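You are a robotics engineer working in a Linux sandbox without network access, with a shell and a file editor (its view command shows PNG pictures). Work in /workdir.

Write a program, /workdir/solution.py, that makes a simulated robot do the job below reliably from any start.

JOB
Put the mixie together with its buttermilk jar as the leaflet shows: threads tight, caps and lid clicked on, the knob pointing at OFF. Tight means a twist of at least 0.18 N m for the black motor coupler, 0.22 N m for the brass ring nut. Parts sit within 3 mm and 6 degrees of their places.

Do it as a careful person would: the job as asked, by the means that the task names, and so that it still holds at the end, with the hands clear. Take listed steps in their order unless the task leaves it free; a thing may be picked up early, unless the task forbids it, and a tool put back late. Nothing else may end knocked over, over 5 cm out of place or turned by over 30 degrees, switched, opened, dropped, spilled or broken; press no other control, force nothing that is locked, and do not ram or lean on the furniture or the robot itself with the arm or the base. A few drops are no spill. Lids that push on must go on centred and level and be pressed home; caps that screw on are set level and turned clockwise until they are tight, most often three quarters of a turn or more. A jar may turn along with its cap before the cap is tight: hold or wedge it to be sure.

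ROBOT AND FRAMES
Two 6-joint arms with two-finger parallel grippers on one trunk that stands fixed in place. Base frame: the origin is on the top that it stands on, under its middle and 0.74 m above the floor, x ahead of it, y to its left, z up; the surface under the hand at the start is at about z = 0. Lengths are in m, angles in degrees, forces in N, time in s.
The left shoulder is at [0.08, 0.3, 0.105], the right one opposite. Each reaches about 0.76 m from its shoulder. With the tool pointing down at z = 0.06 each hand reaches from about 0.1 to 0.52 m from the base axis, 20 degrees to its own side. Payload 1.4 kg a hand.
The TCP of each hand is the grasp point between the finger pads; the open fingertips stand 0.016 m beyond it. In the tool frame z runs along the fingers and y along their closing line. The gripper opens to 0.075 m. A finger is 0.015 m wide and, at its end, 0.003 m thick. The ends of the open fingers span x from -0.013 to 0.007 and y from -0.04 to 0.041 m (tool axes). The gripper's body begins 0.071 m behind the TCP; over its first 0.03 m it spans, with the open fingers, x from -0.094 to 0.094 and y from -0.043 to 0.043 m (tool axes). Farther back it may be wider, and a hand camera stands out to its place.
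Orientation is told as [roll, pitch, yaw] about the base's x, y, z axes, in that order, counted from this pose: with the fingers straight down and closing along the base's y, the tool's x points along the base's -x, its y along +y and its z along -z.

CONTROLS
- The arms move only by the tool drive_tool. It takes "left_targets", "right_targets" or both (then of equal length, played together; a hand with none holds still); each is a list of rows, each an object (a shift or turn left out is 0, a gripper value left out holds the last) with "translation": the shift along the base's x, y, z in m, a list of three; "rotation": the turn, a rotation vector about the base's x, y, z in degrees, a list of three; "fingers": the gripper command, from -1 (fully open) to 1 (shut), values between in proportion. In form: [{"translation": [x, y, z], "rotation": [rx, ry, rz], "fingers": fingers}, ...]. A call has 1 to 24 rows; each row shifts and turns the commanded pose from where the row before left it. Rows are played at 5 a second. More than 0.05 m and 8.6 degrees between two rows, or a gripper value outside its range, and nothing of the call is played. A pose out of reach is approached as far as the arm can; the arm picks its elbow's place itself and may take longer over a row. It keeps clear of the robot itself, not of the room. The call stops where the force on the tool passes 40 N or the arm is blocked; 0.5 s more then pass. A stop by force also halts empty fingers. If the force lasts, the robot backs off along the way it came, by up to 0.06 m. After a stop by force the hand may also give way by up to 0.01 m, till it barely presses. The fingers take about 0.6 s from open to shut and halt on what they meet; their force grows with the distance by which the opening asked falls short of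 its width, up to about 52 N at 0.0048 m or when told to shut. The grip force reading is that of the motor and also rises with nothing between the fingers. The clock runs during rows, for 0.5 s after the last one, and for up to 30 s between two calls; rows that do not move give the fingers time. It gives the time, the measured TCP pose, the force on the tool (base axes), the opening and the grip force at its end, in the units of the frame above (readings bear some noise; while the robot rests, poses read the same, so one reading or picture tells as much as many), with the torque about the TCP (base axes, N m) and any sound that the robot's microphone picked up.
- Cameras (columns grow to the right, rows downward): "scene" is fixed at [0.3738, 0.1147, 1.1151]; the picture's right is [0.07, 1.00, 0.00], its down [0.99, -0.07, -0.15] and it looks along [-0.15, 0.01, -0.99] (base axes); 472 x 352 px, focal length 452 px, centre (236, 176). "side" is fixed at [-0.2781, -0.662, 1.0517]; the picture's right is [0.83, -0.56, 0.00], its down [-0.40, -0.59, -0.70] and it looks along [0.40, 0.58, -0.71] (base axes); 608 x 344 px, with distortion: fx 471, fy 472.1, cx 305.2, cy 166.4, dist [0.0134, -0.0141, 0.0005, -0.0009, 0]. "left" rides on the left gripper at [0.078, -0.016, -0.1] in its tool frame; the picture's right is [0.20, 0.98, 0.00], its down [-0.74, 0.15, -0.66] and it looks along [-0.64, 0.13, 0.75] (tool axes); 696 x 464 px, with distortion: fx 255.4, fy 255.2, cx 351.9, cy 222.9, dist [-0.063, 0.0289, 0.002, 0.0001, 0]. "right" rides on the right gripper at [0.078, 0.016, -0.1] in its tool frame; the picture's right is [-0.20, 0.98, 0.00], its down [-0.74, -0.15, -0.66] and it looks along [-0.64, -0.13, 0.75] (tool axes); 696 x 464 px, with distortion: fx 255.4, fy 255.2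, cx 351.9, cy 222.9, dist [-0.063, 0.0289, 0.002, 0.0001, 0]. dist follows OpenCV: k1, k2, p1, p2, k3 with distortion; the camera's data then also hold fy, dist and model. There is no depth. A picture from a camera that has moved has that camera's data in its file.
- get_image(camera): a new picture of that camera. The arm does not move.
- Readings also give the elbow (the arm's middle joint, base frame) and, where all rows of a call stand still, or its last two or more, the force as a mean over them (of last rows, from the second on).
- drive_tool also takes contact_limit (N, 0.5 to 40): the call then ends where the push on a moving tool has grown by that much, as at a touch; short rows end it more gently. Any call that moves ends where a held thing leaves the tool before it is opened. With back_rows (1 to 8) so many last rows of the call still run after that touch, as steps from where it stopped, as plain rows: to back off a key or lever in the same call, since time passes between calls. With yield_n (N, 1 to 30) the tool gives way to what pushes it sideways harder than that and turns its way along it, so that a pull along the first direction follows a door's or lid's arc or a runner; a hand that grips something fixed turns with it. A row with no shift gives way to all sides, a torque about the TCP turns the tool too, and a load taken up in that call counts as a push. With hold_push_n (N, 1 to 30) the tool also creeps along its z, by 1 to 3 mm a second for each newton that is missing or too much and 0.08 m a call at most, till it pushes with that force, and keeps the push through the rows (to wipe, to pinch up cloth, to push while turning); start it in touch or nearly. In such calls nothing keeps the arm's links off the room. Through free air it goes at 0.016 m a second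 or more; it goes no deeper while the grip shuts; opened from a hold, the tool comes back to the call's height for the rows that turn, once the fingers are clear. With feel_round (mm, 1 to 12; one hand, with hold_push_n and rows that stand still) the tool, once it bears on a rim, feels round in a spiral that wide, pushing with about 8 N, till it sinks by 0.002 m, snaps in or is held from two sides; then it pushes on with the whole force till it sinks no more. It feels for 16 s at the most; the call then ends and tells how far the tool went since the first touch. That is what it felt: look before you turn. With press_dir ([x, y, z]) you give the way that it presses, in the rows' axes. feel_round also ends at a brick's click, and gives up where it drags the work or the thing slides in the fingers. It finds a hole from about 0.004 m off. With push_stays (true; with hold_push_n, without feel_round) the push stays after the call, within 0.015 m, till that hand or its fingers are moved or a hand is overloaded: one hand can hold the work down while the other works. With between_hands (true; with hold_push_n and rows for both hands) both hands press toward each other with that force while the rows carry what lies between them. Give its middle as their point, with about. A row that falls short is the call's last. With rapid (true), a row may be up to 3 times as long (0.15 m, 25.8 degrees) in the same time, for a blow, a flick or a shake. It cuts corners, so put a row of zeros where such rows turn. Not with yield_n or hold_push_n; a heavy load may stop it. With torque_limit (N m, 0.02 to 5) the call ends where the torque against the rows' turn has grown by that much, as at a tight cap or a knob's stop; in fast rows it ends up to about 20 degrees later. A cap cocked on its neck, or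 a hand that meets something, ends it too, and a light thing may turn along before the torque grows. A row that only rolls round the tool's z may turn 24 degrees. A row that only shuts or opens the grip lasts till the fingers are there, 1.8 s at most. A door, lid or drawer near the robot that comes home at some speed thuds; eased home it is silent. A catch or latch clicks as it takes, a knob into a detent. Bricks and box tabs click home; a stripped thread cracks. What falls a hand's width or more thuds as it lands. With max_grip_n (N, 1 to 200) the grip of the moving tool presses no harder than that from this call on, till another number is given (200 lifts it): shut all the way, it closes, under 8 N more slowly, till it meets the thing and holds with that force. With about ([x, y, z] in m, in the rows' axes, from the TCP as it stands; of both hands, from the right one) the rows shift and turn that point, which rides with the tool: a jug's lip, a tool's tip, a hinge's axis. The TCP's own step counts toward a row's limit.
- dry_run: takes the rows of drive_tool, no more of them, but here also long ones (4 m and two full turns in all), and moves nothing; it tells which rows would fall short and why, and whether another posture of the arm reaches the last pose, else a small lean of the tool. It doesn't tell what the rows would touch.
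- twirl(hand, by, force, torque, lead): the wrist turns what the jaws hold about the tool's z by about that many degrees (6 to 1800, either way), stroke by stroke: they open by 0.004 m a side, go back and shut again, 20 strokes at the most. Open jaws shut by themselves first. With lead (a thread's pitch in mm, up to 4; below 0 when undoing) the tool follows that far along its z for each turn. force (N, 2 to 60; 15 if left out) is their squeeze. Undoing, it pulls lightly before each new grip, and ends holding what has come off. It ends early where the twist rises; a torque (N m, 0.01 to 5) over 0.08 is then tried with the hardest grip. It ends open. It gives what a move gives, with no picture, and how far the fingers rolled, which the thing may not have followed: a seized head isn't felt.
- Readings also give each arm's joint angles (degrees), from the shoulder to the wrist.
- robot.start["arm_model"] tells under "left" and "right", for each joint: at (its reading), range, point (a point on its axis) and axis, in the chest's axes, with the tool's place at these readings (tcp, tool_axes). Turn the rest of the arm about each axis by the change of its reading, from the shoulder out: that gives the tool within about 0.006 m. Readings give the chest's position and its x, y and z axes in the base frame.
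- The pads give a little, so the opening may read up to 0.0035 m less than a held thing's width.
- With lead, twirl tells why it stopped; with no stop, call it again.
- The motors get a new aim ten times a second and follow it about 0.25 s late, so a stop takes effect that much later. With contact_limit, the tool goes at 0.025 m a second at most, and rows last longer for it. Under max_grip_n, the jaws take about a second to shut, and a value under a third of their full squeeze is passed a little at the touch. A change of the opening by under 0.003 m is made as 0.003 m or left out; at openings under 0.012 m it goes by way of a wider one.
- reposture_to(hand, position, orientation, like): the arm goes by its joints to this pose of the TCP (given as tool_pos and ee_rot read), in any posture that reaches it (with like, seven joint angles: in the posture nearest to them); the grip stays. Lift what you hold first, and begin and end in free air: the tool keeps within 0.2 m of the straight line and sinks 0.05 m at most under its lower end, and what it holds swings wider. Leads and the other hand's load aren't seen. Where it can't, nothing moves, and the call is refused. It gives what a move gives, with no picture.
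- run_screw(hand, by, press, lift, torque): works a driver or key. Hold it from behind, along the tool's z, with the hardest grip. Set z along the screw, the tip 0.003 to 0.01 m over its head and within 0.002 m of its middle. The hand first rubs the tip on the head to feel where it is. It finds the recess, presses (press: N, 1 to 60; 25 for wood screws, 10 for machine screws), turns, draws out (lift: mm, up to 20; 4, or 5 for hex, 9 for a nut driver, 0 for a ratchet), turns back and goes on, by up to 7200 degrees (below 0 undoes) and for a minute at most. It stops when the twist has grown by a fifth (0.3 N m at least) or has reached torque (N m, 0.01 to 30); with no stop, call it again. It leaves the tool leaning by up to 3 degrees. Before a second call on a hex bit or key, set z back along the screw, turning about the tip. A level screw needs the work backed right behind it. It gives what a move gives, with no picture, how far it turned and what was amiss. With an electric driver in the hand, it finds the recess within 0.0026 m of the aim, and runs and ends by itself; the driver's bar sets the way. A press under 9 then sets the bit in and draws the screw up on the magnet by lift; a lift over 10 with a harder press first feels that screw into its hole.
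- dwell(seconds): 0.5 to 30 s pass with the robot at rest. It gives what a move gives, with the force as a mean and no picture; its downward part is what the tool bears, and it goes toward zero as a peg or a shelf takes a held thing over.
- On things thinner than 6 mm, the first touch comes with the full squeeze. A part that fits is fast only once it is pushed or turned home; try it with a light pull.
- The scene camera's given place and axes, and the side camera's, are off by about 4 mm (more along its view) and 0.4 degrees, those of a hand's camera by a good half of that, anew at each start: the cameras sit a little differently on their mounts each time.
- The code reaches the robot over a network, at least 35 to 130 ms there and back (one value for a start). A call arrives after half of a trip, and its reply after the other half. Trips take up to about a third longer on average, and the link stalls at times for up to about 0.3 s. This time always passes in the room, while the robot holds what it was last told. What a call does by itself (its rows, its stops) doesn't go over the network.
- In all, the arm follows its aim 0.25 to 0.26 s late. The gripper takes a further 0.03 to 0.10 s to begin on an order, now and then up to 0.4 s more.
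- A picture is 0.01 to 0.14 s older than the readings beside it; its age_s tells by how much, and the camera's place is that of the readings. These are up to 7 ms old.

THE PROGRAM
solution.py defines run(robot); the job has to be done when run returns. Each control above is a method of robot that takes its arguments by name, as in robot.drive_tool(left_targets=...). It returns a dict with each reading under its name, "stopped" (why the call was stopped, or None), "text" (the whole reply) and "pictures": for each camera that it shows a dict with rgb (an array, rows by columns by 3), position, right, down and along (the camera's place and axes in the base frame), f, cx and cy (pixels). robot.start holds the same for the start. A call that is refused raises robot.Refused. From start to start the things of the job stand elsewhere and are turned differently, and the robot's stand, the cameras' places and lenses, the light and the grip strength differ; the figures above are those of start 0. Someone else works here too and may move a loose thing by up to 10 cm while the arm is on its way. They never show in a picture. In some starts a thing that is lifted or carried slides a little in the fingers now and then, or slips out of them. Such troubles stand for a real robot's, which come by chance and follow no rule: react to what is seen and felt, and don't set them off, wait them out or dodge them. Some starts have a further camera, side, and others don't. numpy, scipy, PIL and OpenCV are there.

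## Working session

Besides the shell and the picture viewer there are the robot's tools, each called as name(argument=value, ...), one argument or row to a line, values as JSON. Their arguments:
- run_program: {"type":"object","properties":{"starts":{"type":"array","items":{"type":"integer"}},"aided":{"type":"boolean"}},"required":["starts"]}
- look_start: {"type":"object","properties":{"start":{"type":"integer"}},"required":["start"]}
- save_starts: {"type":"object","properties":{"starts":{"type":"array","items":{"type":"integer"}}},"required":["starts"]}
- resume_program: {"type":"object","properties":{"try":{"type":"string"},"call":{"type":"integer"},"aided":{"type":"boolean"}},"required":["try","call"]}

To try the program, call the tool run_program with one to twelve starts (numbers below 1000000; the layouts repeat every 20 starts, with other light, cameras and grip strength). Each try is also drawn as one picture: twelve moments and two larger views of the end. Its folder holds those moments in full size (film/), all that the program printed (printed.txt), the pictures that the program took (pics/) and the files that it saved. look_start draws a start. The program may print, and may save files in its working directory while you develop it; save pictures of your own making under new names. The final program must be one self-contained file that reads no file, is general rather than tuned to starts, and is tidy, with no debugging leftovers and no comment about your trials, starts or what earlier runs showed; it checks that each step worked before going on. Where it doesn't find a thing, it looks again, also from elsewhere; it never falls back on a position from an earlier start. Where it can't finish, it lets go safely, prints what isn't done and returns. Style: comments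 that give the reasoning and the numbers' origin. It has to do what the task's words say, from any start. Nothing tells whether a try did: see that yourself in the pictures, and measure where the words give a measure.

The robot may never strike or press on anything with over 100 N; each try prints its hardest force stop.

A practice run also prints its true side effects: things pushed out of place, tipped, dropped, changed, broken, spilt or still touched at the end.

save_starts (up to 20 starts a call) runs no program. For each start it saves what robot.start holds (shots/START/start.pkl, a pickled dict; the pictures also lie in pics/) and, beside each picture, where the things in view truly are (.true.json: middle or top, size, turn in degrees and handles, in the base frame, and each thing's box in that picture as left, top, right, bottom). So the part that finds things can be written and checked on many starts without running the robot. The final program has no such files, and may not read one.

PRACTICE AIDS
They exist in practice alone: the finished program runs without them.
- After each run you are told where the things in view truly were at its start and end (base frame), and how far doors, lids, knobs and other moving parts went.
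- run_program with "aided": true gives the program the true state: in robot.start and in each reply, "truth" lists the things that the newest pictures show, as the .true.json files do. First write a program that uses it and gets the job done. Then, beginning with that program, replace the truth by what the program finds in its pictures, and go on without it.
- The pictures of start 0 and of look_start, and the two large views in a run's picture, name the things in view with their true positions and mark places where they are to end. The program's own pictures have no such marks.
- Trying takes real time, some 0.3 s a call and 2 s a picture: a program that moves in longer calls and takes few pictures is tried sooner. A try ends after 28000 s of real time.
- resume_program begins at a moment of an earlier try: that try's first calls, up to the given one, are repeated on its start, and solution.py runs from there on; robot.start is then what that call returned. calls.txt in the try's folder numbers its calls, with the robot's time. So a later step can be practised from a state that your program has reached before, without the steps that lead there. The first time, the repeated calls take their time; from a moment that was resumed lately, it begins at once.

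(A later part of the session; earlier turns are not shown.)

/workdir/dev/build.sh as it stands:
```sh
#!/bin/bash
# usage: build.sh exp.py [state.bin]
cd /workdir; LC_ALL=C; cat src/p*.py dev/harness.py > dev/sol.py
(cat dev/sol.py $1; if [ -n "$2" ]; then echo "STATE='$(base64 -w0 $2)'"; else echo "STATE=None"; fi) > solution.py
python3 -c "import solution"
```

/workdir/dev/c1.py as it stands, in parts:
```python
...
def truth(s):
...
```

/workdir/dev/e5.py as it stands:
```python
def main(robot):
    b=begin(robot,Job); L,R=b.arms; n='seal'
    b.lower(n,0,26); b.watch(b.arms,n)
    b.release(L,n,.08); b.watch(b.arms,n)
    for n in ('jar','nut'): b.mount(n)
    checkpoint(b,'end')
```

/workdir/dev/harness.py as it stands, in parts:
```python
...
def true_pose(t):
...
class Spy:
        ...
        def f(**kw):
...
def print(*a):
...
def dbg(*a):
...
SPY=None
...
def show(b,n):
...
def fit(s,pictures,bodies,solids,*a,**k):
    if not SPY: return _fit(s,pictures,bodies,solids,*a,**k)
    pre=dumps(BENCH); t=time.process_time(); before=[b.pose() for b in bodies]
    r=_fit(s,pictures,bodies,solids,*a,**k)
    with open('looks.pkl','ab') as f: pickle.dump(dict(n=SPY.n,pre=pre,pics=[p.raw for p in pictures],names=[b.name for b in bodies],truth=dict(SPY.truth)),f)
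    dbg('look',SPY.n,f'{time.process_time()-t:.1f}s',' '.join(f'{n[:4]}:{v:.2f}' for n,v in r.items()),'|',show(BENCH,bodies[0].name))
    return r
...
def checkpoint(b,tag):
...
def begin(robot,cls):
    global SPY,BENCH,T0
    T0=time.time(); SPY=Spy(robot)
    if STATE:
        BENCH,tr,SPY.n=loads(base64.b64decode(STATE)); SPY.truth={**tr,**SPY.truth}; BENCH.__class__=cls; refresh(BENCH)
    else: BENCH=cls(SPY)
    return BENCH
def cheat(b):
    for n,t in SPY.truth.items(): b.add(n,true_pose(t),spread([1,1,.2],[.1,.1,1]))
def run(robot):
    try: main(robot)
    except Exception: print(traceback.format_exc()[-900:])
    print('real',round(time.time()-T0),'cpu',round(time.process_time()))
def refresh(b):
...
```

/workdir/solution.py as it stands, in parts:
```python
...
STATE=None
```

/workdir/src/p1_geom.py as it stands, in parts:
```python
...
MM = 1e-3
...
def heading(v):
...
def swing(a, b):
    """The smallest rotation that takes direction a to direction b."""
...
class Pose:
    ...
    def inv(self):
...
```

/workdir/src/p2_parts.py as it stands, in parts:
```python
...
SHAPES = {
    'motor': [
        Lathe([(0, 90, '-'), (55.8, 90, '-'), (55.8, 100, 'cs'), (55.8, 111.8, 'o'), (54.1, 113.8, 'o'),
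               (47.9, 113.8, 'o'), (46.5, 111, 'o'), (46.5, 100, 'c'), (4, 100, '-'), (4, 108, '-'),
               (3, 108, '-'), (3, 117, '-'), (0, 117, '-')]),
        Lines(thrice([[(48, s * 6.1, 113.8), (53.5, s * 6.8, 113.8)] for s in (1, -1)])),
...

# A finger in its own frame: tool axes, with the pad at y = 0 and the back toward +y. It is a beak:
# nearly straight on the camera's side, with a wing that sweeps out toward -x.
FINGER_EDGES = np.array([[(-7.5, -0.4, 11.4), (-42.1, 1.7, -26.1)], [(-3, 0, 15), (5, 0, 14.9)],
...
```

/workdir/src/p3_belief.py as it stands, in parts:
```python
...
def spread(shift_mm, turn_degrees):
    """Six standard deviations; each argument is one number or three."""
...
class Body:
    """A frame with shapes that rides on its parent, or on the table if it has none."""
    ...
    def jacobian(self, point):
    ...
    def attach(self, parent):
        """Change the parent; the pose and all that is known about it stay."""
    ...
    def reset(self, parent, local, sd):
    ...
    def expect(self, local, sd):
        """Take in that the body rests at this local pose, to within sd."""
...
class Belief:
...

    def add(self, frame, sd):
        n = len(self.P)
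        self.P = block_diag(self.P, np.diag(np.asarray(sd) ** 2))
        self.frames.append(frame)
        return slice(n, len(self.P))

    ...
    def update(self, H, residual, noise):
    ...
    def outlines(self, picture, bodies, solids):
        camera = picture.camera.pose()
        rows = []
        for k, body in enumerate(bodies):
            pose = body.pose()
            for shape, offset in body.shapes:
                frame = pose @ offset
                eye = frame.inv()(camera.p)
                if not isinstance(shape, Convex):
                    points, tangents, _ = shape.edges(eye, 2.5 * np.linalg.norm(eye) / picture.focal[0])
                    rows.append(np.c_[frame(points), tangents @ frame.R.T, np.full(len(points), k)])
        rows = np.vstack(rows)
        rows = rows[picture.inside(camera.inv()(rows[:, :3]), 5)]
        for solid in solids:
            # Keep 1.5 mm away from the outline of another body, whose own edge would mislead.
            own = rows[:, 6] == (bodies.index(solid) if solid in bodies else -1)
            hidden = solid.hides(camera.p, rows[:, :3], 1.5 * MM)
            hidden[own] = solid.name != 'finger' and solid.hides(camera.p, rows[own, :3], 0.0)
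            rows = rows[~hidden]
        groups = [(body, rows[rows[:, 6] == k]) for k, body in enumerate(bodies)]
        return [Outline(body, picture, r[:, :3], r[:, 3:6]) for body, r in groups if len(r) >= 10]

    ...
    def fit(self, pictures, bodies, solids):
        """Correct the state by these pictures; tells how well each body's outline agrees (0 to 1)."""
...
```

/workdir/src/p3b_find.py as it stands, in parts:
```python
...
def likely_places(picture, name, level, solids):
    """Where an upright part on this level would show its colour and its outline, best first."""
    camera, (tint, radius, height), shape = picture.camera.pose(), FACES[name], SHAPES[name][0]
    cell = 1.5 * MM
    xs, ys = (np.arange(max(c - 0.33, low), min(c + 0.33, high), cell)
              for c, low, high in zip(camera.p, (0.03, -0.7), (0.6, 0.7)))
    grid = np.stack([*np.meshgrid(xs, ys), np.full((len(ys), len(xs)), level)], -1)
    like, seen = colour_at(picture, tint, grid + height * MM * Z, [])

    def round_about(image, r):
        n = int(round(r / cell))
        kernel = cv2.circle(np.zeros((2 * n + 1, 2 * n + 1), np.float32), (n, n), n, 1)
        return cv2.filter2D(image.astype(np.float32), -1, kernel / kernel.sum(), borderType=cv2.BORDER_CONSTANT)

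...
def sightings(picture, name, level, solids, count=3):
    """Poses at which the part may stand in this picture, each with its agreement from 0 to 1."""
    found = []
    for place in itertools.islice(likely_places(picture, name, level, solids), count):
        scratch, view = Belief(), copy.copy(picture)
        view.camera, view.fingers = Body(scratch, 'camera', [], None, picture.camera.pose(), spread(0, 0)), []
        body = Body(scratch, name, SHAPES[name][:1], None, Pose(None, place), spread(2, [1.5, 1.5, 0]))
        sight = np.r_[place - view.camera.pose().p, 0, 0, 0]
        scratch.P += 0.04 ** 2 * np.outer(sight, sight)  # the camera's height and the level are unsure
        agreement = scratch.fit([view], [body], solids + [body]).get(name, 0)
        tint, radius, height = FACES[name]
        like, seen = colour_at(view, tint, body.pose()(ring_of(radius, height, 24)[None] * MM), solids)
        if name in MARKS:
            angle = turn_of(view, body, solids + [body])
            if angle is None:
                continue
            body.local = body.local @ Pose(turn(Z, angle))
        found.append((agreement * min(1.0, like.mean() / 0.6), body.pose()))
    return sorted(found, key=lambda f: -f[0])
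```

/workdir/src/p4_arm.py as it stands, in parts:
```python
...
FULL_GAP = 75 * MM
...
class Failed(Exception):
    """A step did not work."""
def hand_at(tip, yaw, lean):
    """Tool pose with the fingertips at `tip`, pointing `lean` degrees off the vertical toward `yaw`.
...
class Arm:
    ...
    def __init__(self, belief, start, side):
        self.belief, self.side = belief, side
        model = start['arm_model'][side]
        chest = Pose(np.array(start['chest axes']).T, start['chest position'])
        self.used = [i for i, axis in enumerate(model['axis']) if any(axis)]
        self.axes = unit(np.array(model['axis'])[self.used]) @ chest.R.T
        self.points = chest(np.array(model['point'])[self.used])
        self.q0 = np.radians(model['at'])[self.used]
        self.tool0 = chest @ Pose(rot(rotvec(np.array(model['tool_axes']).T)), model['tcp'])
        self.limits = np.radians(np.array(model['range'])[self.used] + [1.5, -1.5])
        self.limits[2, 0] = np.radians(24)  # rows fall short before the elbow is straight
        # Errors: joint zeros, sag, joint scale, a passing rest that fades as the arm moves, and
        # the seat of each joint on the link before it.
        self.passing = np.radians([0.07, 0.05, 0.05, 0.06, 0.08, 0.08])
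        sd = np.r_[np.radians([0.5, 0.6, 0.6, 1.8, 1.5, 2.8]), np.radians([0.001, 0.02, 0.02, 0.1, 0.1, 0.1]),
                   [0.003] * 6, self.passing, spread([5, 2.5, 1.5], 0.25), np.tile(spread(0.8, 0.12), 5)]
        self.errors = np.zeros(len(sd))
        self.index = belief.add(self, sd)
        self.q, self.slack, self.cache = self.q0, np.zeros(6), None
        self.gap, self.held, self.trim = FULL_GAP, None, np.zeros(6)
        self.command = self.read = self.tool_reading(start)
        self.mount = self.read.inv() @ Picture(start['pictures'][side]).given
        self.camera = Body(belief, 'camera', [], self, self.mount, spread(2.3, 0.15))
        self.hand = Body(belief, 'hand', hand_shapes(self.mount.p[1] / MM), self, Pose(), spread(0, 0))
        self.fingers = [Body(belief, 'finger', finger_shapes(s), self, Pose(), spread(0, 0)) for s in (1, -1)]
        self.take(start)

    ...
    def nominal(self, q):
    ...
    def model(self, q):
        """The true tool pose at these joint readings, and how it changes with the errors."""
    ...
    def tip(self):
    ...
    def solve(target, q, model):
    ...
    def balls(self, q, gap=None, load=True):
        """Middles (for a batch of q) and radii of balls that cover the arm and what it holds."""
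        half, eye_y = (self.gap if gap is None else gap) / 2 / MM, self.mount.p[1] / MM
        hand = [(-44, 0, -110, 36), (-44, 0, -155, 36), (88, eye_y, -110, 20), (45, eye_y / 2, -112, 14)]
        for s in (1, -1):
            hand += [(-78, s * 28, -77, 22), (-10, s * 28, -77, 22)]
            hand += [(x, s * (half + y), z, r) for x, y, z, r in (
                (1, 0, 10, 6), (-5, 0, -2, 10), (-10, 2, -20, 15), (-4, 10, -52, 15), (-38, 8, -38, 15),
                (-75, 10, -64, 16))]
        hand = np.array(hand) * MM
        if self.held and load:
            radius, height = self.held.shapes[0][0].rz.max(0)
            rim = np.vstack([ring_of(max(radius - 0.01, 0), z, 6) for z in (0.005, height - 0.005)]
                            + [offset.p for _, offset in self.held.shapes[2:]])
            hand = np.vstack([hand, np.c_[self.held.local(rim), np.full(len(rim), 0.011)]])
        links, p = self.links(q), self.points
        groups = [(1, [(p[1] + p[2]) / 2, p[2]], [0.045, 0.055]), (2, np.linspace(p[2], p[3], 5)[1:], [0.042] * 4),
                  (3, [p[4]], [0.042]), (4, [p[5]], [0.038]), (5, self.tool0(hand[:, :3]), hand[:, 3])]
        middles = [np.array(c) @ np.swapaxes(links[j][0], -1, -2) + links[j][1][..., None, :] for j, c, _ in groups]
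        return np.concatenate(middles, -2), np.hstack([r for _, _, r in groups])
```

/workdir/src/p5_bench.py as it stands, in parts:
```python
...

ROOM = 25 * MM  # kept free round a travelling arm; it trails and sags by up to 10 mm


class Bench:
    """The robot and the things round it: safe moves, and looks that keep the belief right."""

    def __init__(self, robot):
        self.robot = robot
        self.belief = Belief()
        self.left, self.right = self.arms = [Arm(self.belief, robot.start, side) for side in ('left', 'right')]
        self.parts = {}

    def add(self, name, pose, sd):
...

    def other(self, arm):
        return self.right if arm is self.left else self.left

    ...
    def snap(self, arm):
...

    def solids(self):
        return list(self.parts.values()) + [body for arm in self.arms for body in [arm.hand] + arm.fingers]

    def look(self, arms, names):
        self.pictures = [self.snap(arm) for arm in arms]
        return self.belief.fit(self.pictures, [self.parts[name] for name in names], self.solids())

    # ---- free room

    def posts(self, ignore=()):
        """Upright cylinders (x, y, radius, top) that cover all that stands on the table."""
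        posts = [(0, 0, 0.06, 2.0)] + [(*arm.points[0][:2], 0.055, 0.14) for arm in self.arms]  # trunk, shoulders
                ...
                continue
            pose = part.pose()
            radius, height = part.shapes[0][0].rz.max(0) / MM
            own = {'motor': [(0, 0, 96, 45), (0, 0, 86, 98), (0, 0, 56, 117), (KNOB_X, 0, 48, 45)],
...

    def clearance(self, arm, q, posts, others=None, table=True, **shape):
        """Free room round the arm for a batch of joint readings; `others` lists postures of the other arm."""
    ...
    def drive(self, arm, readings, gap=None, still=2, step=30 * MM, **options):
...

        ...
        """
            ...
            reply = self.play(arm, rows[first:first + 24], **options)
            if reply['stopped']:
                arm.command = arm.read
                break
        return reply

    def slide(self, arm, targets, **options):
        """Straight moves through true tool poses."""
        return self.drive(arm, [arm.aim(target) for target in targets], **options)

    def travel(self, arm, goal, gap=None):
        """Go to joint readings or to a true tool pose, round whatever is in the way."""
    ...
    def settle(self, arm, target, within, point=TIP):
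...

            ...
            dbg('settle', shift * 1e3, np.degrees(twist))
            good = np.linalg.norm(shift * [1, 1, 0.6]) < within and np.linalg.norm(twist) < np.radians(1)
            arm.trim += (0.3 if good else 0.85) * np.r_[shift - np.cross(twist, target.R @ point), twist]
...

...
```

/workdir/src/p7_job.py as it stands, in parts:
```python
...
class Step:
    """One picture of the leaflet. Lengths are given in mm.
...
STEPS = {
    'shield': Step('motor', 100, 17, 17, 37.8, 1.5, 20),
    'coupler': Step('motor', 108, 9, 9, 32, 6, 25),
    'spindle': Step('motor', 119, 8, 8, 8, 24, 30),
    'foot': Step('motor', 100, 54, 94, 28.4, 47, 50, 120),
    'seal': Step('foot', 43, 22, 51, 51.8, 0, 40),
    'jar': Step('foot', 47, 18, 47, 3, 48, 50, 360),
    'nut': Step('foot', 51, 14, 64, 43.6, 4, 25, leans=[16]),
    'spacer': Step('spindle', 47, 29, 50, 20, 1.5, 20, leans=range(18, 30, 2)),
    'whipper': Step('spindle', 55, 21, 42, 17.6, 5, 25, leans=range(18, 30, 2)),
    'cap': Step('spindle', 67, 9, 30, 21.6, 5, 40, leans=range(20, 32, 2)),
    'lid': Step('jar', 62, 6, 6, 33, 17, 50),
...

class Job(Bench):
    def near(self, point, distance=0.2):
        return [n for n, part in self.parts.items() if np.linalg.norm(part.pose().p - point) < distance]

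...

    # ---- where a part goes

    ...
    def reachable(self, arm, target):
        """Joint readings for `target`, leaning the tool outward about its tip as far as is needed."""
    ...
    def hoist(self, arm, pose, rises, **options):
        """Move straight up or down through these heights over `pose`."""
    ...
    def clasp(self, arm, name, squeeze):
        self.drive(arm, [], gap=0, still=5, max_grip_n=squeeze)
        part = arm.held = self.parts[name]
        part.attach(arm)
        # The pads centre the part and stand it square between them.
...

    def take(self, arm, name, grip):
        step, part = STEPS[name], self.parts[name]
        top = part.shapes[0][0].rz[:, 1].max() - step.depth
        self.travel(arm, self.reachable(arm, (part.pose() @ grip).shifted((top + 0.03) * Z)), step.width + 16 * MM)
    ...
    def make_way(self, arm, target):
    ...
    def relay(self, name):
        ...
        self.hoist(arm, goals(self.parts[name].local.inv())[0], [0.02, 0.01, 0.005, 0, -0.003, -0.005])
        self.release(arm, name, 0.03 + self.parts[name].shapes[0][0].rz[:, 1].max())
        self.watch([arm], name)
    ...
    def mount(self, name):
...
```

```bash
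cd /workdir; sed -i 's/scratch.P += 0.04/scratch.P[body.index, body.index] += 0.04/; s/  # the camera.s height and the level are unsure/  # heights are unsure/' src/p3b_find.py; dev/build.sh dev/e5.py; export OMP_NUM_THREADS=1; python3 dev/c2.py
```

```text
1.7439081614044891
motor 1 [0. 0. 0. 0. 0.] F [(np.float64(0.48), 0, 64, 'motor[357.6  81.    3.1]'), (np.float64(0.1), 11, 44, 'nut[321.5  -4.    8.3]')] [43.34 10.96 43.34]
shield 8 [0.81 0.82 0.83 0.86 0.94] F [(0.86, 11, 52, 'spindle[ 246.8 -224.1  -23.1]'), (0.82, 0, 64, 'spindle[ 258.3 -232.9  -17.1]')] 
coupler 12 [0.74 0.75 0.8  0.82 0.87] F [(0.46, 11, 4, 'foot[277.  518.9   5.8]'), (np.float64(0.42), 9, 20, 'jar[410.1 404.2   3.3]')] 
spindle 9 [0.68 0.72 0.74 0.74 0.86] F [(0.6, 11, 28, 'spindle[ 242.9 -242.6   -6.1]'), (0.54, 27, 'left', 'knob[363.8 315.2  20.6]')] 
foot 3 [0.6  0.6  0.61 0.62 0.73] F [(np.float64(0.36), 0, 16, 'foot[240.  483.3  -9.3]'), (np.float64(0.07), 0, 56, 'lid[436.8 -93.3   5. ]')] [0.6  0.69 1.94]
seal 3 [0.77 0.77 0.78 0.79 0.81] F [(0.44, 0, 44, 'motor[250.6 101.8  11.7]'), (0.35, 11, 44, 'motor[190.2  97.7   9.9]')] 
jar 21 [0.39 0.49 0.53 0.56 0.68] F [(0.53, 9, 24, 'lid[414.3 -88.5 -27.6]'), (0.45, 0, 56, 'lid[ 441.4 -108.2    2.2]')] [3.2  5.9  6.07]
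nut 19 [0.76 0.78 0.8  0.85 0.94] F [(np.float64(0.26), 11, 40, 'spindle[ 195.7 -464.7   -1.2]'), (np.float64(0.23), 11, 60, 'cap[ 238.  -502.    10.7]')] 
spacer 14 [0.75 0.8  0.88 0.9  0.98] F [(np.float64(0.53), 11, 40, 'cap[ 250.6 -452.7   14.1]'), (0.51, 0, 60, 'cap[ 250.8 -464.2   14.2]')] 
whipper 9 [0.78 0.78 0.8  0.84 0.9 ] F [(0.62, 11, 8, 'lid[598.5  92.1  -2.7]'), (0.57, 0, 8, 'motor[597.3  93.9  -1.5]')] 
cap 22 [0.61 0.74 0.78 0.83 0.9 ] F [(0.66, 11, 28, 'cap[ 326.  -231.1   13.9]'), (0.64, 9, 28, 'cap[ 326.2 -233.6   13.1]')] 
lid 21 [0.62 0.76 0.77 0.79 0.84] F [(0.81, 11, 56, 'lid[ 469.3 -103.1   -7.6]'), (0.79, 11, 56, 'lid[ 465.9 -103.2   -5.7]')] 
stopper 29 [0.69 0.72 0.74 0.75 0.84] F [(0.8, 11, 64, 'stopper[ 434.5 -257.5   10.8]'), (0.7, 9, 64, 'stopper[ 432.8 -257.5   11. ]')] 
knob 35 [0.   0.83 0.89 0.93 0.97] F [(0.58, 11, 44, 'lid[584.6  -2.1   3.2]'), (0.55, 0, 72, 'lid[590.5   2.1  11.8]')] [2.52 7.63 9.57]
```

```bash
cd /workdir
python3 - <<'E'
p='src/p3b_find.py'; s=open(p).read()
s=s.replace("(0.03, -0.7), (0.6, 0.7)","(0.03, -0.7), (0.555, 0.7)")
open(p,'w').write(s)

p='src/p5_bench.py'; s=open(p).read()
a=s.index('    def look(self'); b=s.index('    # ---- free room')
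s=s[:a]+'''    def look(self, arms, first=None):
        """Take pictures and correct the belief by the parts nearby; tells how well each one agrees."""
        self.pictures = [self.snap(arm) for arm in arms]
        return self.refit(first)

    def refit(self, first=None):
        near = [part for name, part in sorted(self.parts.items(), key=lambda item: item[0] != first)
                if min(np.linalg.norm(part.pose().p - p.camera.pose().p) for p in self.pictures) < 0.38]
        self.agreement = self.belief.fit(self.pictures, near, self.solids())
        return self.agreement

    def scan(self, picture, names):
        """Seek these parts by their looks alone, and tell which were found."""
        camera = picture.camera
        solids = [solid for solid in self.solids() if solid.name not in names]
        found = []
        for name in names:
            level, leeway = LEVELS.get(name, (4 * MM, 3 * MM))
            for agreement, pose in sightings(picture, name, level, solids):
                J = camera.jacobian(pose.p)[2]
                off = (pose.p[2] - level) ** 2 / (leeway ** 2 + J @ self.belief.P @ J + (4 * MM) ** 2)
                found.append((agreement / USUAL.get(name, 0.8) - 0.03 * off, name, pose))
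        taken = {n: self.parts[n].pose() for n, a in self.agreement.items()
                 if a > 0.4 and n in self.parts and n not in names and self.parts[n].parent is None}
        for quality, name, pose in sorted(found, key=lambda f: -f[0]):
            if quality < 0.72 or name in taken or any(
                    np.hypot(*(pose.p - other.p)[:2]) < 0.8 * (size_of(name)[0] + size_of(n)[0])
                    for n, other in taken.items()):
                continue
            dbg('sight', name, round(quality, 2), pose.p * 1e3, round(heading(pose.R[:, 0])))
            taken[name] = pose
            if not self.recognise(name, camera, pose):
                self.adopt(name, camera, pose)
        return [name for name in names if name in taken]

    def recognise(self, name, camera, pose):
        """Take in a sighting if the arm's errors explain it; they don't if the part has been moved."""
        part = self.parts.get(name)
        if part is None or part.parent is not None:
            return False
        H = (part.jacobian(pose.p) - camera.jacobian(pose.p))[:3]
        sight = pose.p - camera.pose().p
        noise = (2 * MM) ** 2 * np.eye(3) + 0.04 ** 2 * np.outer(sight, sight)
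        miss = pose.p - part.pose().p
        if miss @ np.linalg.solve(H @ self.belief.P @ H.T + noise, miss) > 20:
            return False
        self.belief.update(H, miss, noise)
        return True

'''+s[b:]
# sightings are kept in the camera's frame, since taking one in moves the camera
s=s.replace("found.append((agreement / USUAL.get(name, 0.8) - 0.03 * off, name, pose))","found.append((agreement / USUAL.get(name, 0.8) - 0.03 * off, name, pose, camera.pose().inv() @ pose))")
s=s.replace("for quality, name, pose in sorted","for quality, name, pose, relative in sorted")
s=s.replace('''            if not self.recognise(name, camera, pose):
                self.adopt(name, camera, pose)
''','''            if not self.recognise(name, camera, camera.pose() @ relative):
                self.adopt(name, camera, relative)
''')
a=s.index('    def add(self'); b=s.index('    def other')
s=s[:a]+s[b:]
s=s.replace('''    # ---- free room''','''    def adopt(self, name, camera, relative):
        """Start afresh with a part that stands upright where this camera sees it."""
        dbg('adopt', name)
        if name not in self.parts:
            self.parts[name] = Body(self.belief, name, SHAPES[name], None, Pose(), spread(0, 0))
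        part, sight = self.parts[name], np.r_[relative.p, 0, 0, 0]
        part.reset(camera, relative, spread(1.5, 5))
        self.belief.P[part.index, part.index] += 0.05 ** 2 * np.outer(sight, sight)
        part.attach(None)
        level, leeway = LEVELS.get(name, (4 * MM, 3 * MM))
        upright = Pose(swing(part.local.R[:, 2], Z) @ part.local.R, [*part.local.p[:2], level])
        part.expect(upright, spread([999, 999, leeway / MM], [0.3, 0.3, 999]))

    # ---- free room''')
s=s.replace("        self.parts = {}\n","        self.parts, self.pictures, self.agreement = {}, [], {}\n")
s=s.replace('''it trails and sags by up to 10 mm
''','''it trails and sags by up to 10 mm
# Height and its leeway for what doesn't lie on a tray's floor: the motor, and two parts on pegs.
LEVELS = {'motor': (0, 0.3 * MM), 'seal': (9 * MM, 5 * MM), 'spacer': (9 * MM, 5 * MM)}
USUAL = {'jar': 0.55, 'foot': 0.62, 'motor': 0.7, 'spindle': 0.72}  # agreement where it is not about 0.8
''')
s=s.replace("radius, height = part.shapes[0][0].rz.max(0) / MM","radius, height = size_of(name) / MM")
s=s.replace('''            if reply['stopped']:
                arm.command = arm.read
                break
''','''            if reply['stopped']:
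                arm.command = arm.read
            if arm.held and arm.gap < 0.5 * arm.held_gap:
                self.lose(arm)
            if reply['stopped']:
                if 'torque_limit' not in options:
                    raise Failed(f'the {arm.side} arm was stopped: {reply["stopped"]}')
                break
''')
s=s.replace('''    def slide(self''','''    def lose(self, arm):
        part, arm.held = arm.held, None
        part.reset(None, Pose(None, part.pose().p * [1, 1, 0]), spread(0, 0))
        raise Failed(f'the {part.name} slipped out of the fingers')

    def slide(self''')
s=s.replace('''            good = np''','''            if np.linalg.norm(shift + arm.trim[:3]) > 14 * MM:
                raise Failed(f'something is in the {arm.side} hand\\'s way')
            good = np''')
open(p,'w').write(s)

p='src/p2_parts.py'; s=open(p).read()
s=s.replace('''
# A finger in its own frame''','''

def size_of(name):
    """Radius and height in m."""
    return SHAPES[name][0].rz.max(0)


# A finger in its own frame''')
open(p,'w').write(s)
p='src/p4_arm.py'; s=open(p).read()
s=s.replace("self.held.shapes[0][0].rz.max(0)","size_of(self.held.name)").replace("self.gap, self.held, self.trim = FULL_GAP, None, np.zeros(6)","self.gap, self.held, self.held_gap, self.trim = FULL_GAP, None, 0.0, np.zeros(6)")
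open(p,'w').write(s)
p='src/p3_belief.py'; s=open(p).read()
s=s.replace("        rows = []\n        for k, body","        rows = [np.zeros((0, 7))]\n        for k, body")
open(p,'w').write(s)

p='src/p7_job.py'; s=open(p).read()
a=s.index('    def near(self'); b=s.index('    # ---- where a part goes')
s=s[:a]+'''    # ---- finding things

    def outlooks(self):
        """Postures from which the hands' cameras overlook the table, 30 mm over the highest loose thing."""
        for arm, side in ((self.left, 1), (self.right, -1)):
            for x, y, yaw in ((0.38, 0.42, 0), (0.23, 0.44, 0), (0.25, 0.27, -45), (0.37, 0.16, 0), (0.24, 0.1, 0)):
                yield arm, self.reachable(arm, hand_at(np.array([x, side * y, 0.15]), side * yaw, 0))

    def look_from(self, arm, q, names):
        self.make_way(arm, arm.model(q)[0])
        self.travel(arm, q, None if arm.held else FULL_GAP)
        self.pictures, self.agreement = [self.snap(arm)], {}
        found = self.scan(self.pictures[0], names)
        self.refit(names[0])
        return found

    def survey(self):
        for arm in self.arms:
            self.hoist(arm, arm.pose(), [0.15 - arm.tip()[2]])
        for arm, q in self.outlooks():
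            self.look_from(arm, q, list(SHAPES))

    def find(self, name):
        """Seek a part that is not where it was: in the last pictures, then from elsewhere."""
        dbg('FIND', name)
        if any(self.scan(picture, [name]) for picture in self.pictures):
            self.refit(name)
            return
        last = self.parts[name].pose().p if name in self.parts else np.zeros(3)
        for arm, q in sorted(self.outlooks(), key=lambda view: np.linalg.norm(view[0].nominal(view[1]).p - last)):
            if self.clearance(arm, q, self.posts(), []) > ROOM / 2 and self.look_from(arm, q, [name]):
                return
        raise Failed(f'the {name} is nowhere to be seen')

    def watch(self, arms, name):
        """Look at a part and make sure that it is where it is taken to be."""
        if self.look(arms, name).get(name, 0) < 0.3:
            raise Missing(name)

'''+s[b:]
s=s.replace('''class Job(Bench)''','''class Missing(Failed):
    def __init__(self, name):
        super().__init__(f'the {name} is not where it was')
        self.name = name


class Job(Bench)''')
s=s.replace("part.shapes[0][0].rz[:, 1].max()","size_of(name)[1]").replace("self.parts[name].shapes[0][0].rz[:, 1].max()","size_of(name)[1]")
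s=s.replace('''        part = arm.held = self.parts[name]
''','''        if abs(arm.gap - STEPS[name].width + 2 * MM) > 5 * MM:
            raise Failed(f'the fingers do not close on the {name}')
        part = arm.held = self.parts[name]
        arm.held_gap = arm.gap
''')
s=s.replace("Step('foot', 43, 22, 51","Step('foot', 44, 21, 51").replace("Step('foot', 47, 18, 47","Step('foot', 49, 16, 46").replace("Step('foot', 51, 14, 64","Step('foot', 52, 13, 65")
s=s.replace("Step('spindle', 47, 29, 50","Step('spindle', 46, 30, 52").replace("Step('spindle', 55, 21, 42","Step('spindle', 54, 22, 44").replace("Step('spindle', 67, 9, 30","Step('spindle', 66, 10, 32")
open(p,'w').write(s)

p='dev/harness.py'; s=open(p).read()
s=s.replace("def cheat(b):\n    for n,t in SPY.truth.items(): b.add(n,true_pose(t),spread([1,1,.2],[.1,.1,1]))\n","def _add(b,n,pose,sd): b.parts[n]=Body(b.belief,n,SHAPES[n],None,pose,sd)\nBench.add=_add\n")
s=s.replace("if not SPY: return _fit","if not SPY or s is not BENCH.belief: return _fit").replace("show(BENCH,bodies[0].name))","show(BENCH,bodies[0].name) if bodies else '')")
s=s.replace("refresh(BENCH)\n","refresh(BENCH); BENCH.pictures=[]; BENCH.agreement={}\n")
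s=s.replace("except Exception: print(traceback.format_exc()[-900:])","except Exception as e: dbg(' < '.join(f'{f.name}:{f.lineno}' for f in traceback.extract_tb(e.__traceback__)[::-1])); print('EXC',repr(e))")
open(p,'w').write(s)
E
cat > dev/e5.py <<'E'
def main(robot):
    b=begin(robot,Job); L,R=b.arms
    if not STATE: b.survey()
    b.spot=np.array([.242,-.065,.004])
    for n in list(STEPS)[6:]:
        for _ in range(3):
            try: b.mount(n); break
            except Missing as e:
                if L.held or R.held: raise
                b.find(e.name)
    checkpoint(b,'end')
E
dev/build.sh dev/e5.py runs/014_start9/state_485.bin
```

```text
(no output)
```

resume_program(
  try="014_start9",
  call=485,
  aided=true,
)

```text
start 9: the program ran to its end; ended at 923 s after 142 calls; force stops 0; side effects: mx spacer is still touched; picture: runs/016_start9/film.png
truly, at the start (base frame, m): mixie motor middle [0.277, 0.11, 0.059], turned -92.0 degrees; grey drip shield middle [0.242, -0.065, 0.008], turned -90.0 degrees; jar spindle middle [0.242, -0.225, 0.042], turned -90.0 degrees; black jar foot middle [0.227, 0.48, 0.037], turned -85.0 degrees; red seal middle [0.223, 0.304, 0.015], turned -85.0 degrees; steel mixie jar middle [0.396, 0.462, 0.038], turned -85.0 degrees; orange spacer middle [0.313, 0.311, 0.016], turned -85.0 degrees; wavy whipper middle [0.332, -0.16, 0.01], turned -90.0 degrees; black motor coupler middle [0.242, -0.145, 0.014], turned -90.0 degrees; brass ring nut middle [0.332, -0.07, 0.01], turned -90.0 degrees; blue spindle cap middle [0.332, -0.25, 0.013], turned -90.0 degrees; white jar lid middle [0.442, -0.11, 0.018], turned -90.0 degrees; red lid stopper middle [0.447, -0.26, 0.015], turned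 -90.0 degrees; speed knob middle [0.408, 0.318, 0.013], turned -85.0 degrees; teal tray middle [0.325, 0.412, 0.011], turned -85.0 degrees; dark green tray middle [0.357, -0.17, 0.007], turned -90.0 degrees
truly, at the end (base frame, m): mixie motor middle [0.277, 0.11, 0.059], turned -92.0 degrees; jar spindle middle [0.307, 0.109, 0.157], turned -62.0 degrees; black jar foot middle [0.306, 0.107, 0.133], turned 147.0 degrees; red seal middle [0.307, 0.109, 0.145], turned -156.0 degrees; steel mixie jar middle [0.305, 0.088, 0.182], turned -93.0 degrees; orange spacer middle [0.307, 0.109, 0.169], turned -126.0 degrees; wavy whipper middle [0.332, -0.16, 0.01], turned -90.0 degrees; brass ring nut middle [0.307, 0.109, 0.157], turned -76.0 degrees; blue spindle cap middle [0.332, -0.25, 0.013], turned -90.0 degrees; white jar lid middle [0.442, -0.11, 0.018], turned -90.0 degrees; red lid stopper middle [0.447, -0.26, 0.015], turned -90.0 degrees; speed knob middle [0.407, 0.318, 0.013], turned -85.0 degrees; dark green tray middle [0.357, -0.17, 0.007], turned -90.0 degrees; teal tray middle [0.325, 0.412, 0.011], turned -85.0 degrees; mixie leaflet middle [0.65, 0.123, 0.133], turned -90.0 degrees
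EXC Missing('the spacer is not where it was')
real 576 cpu 17
```

```bash
cd /workdir; dev/lgs 015 | head -70
```

```text
ls: cannot access '/workdir/runs/015*': No such file or directory
awk: fatal: cannot open file `/calls.log' for reading: No such file or directory
```

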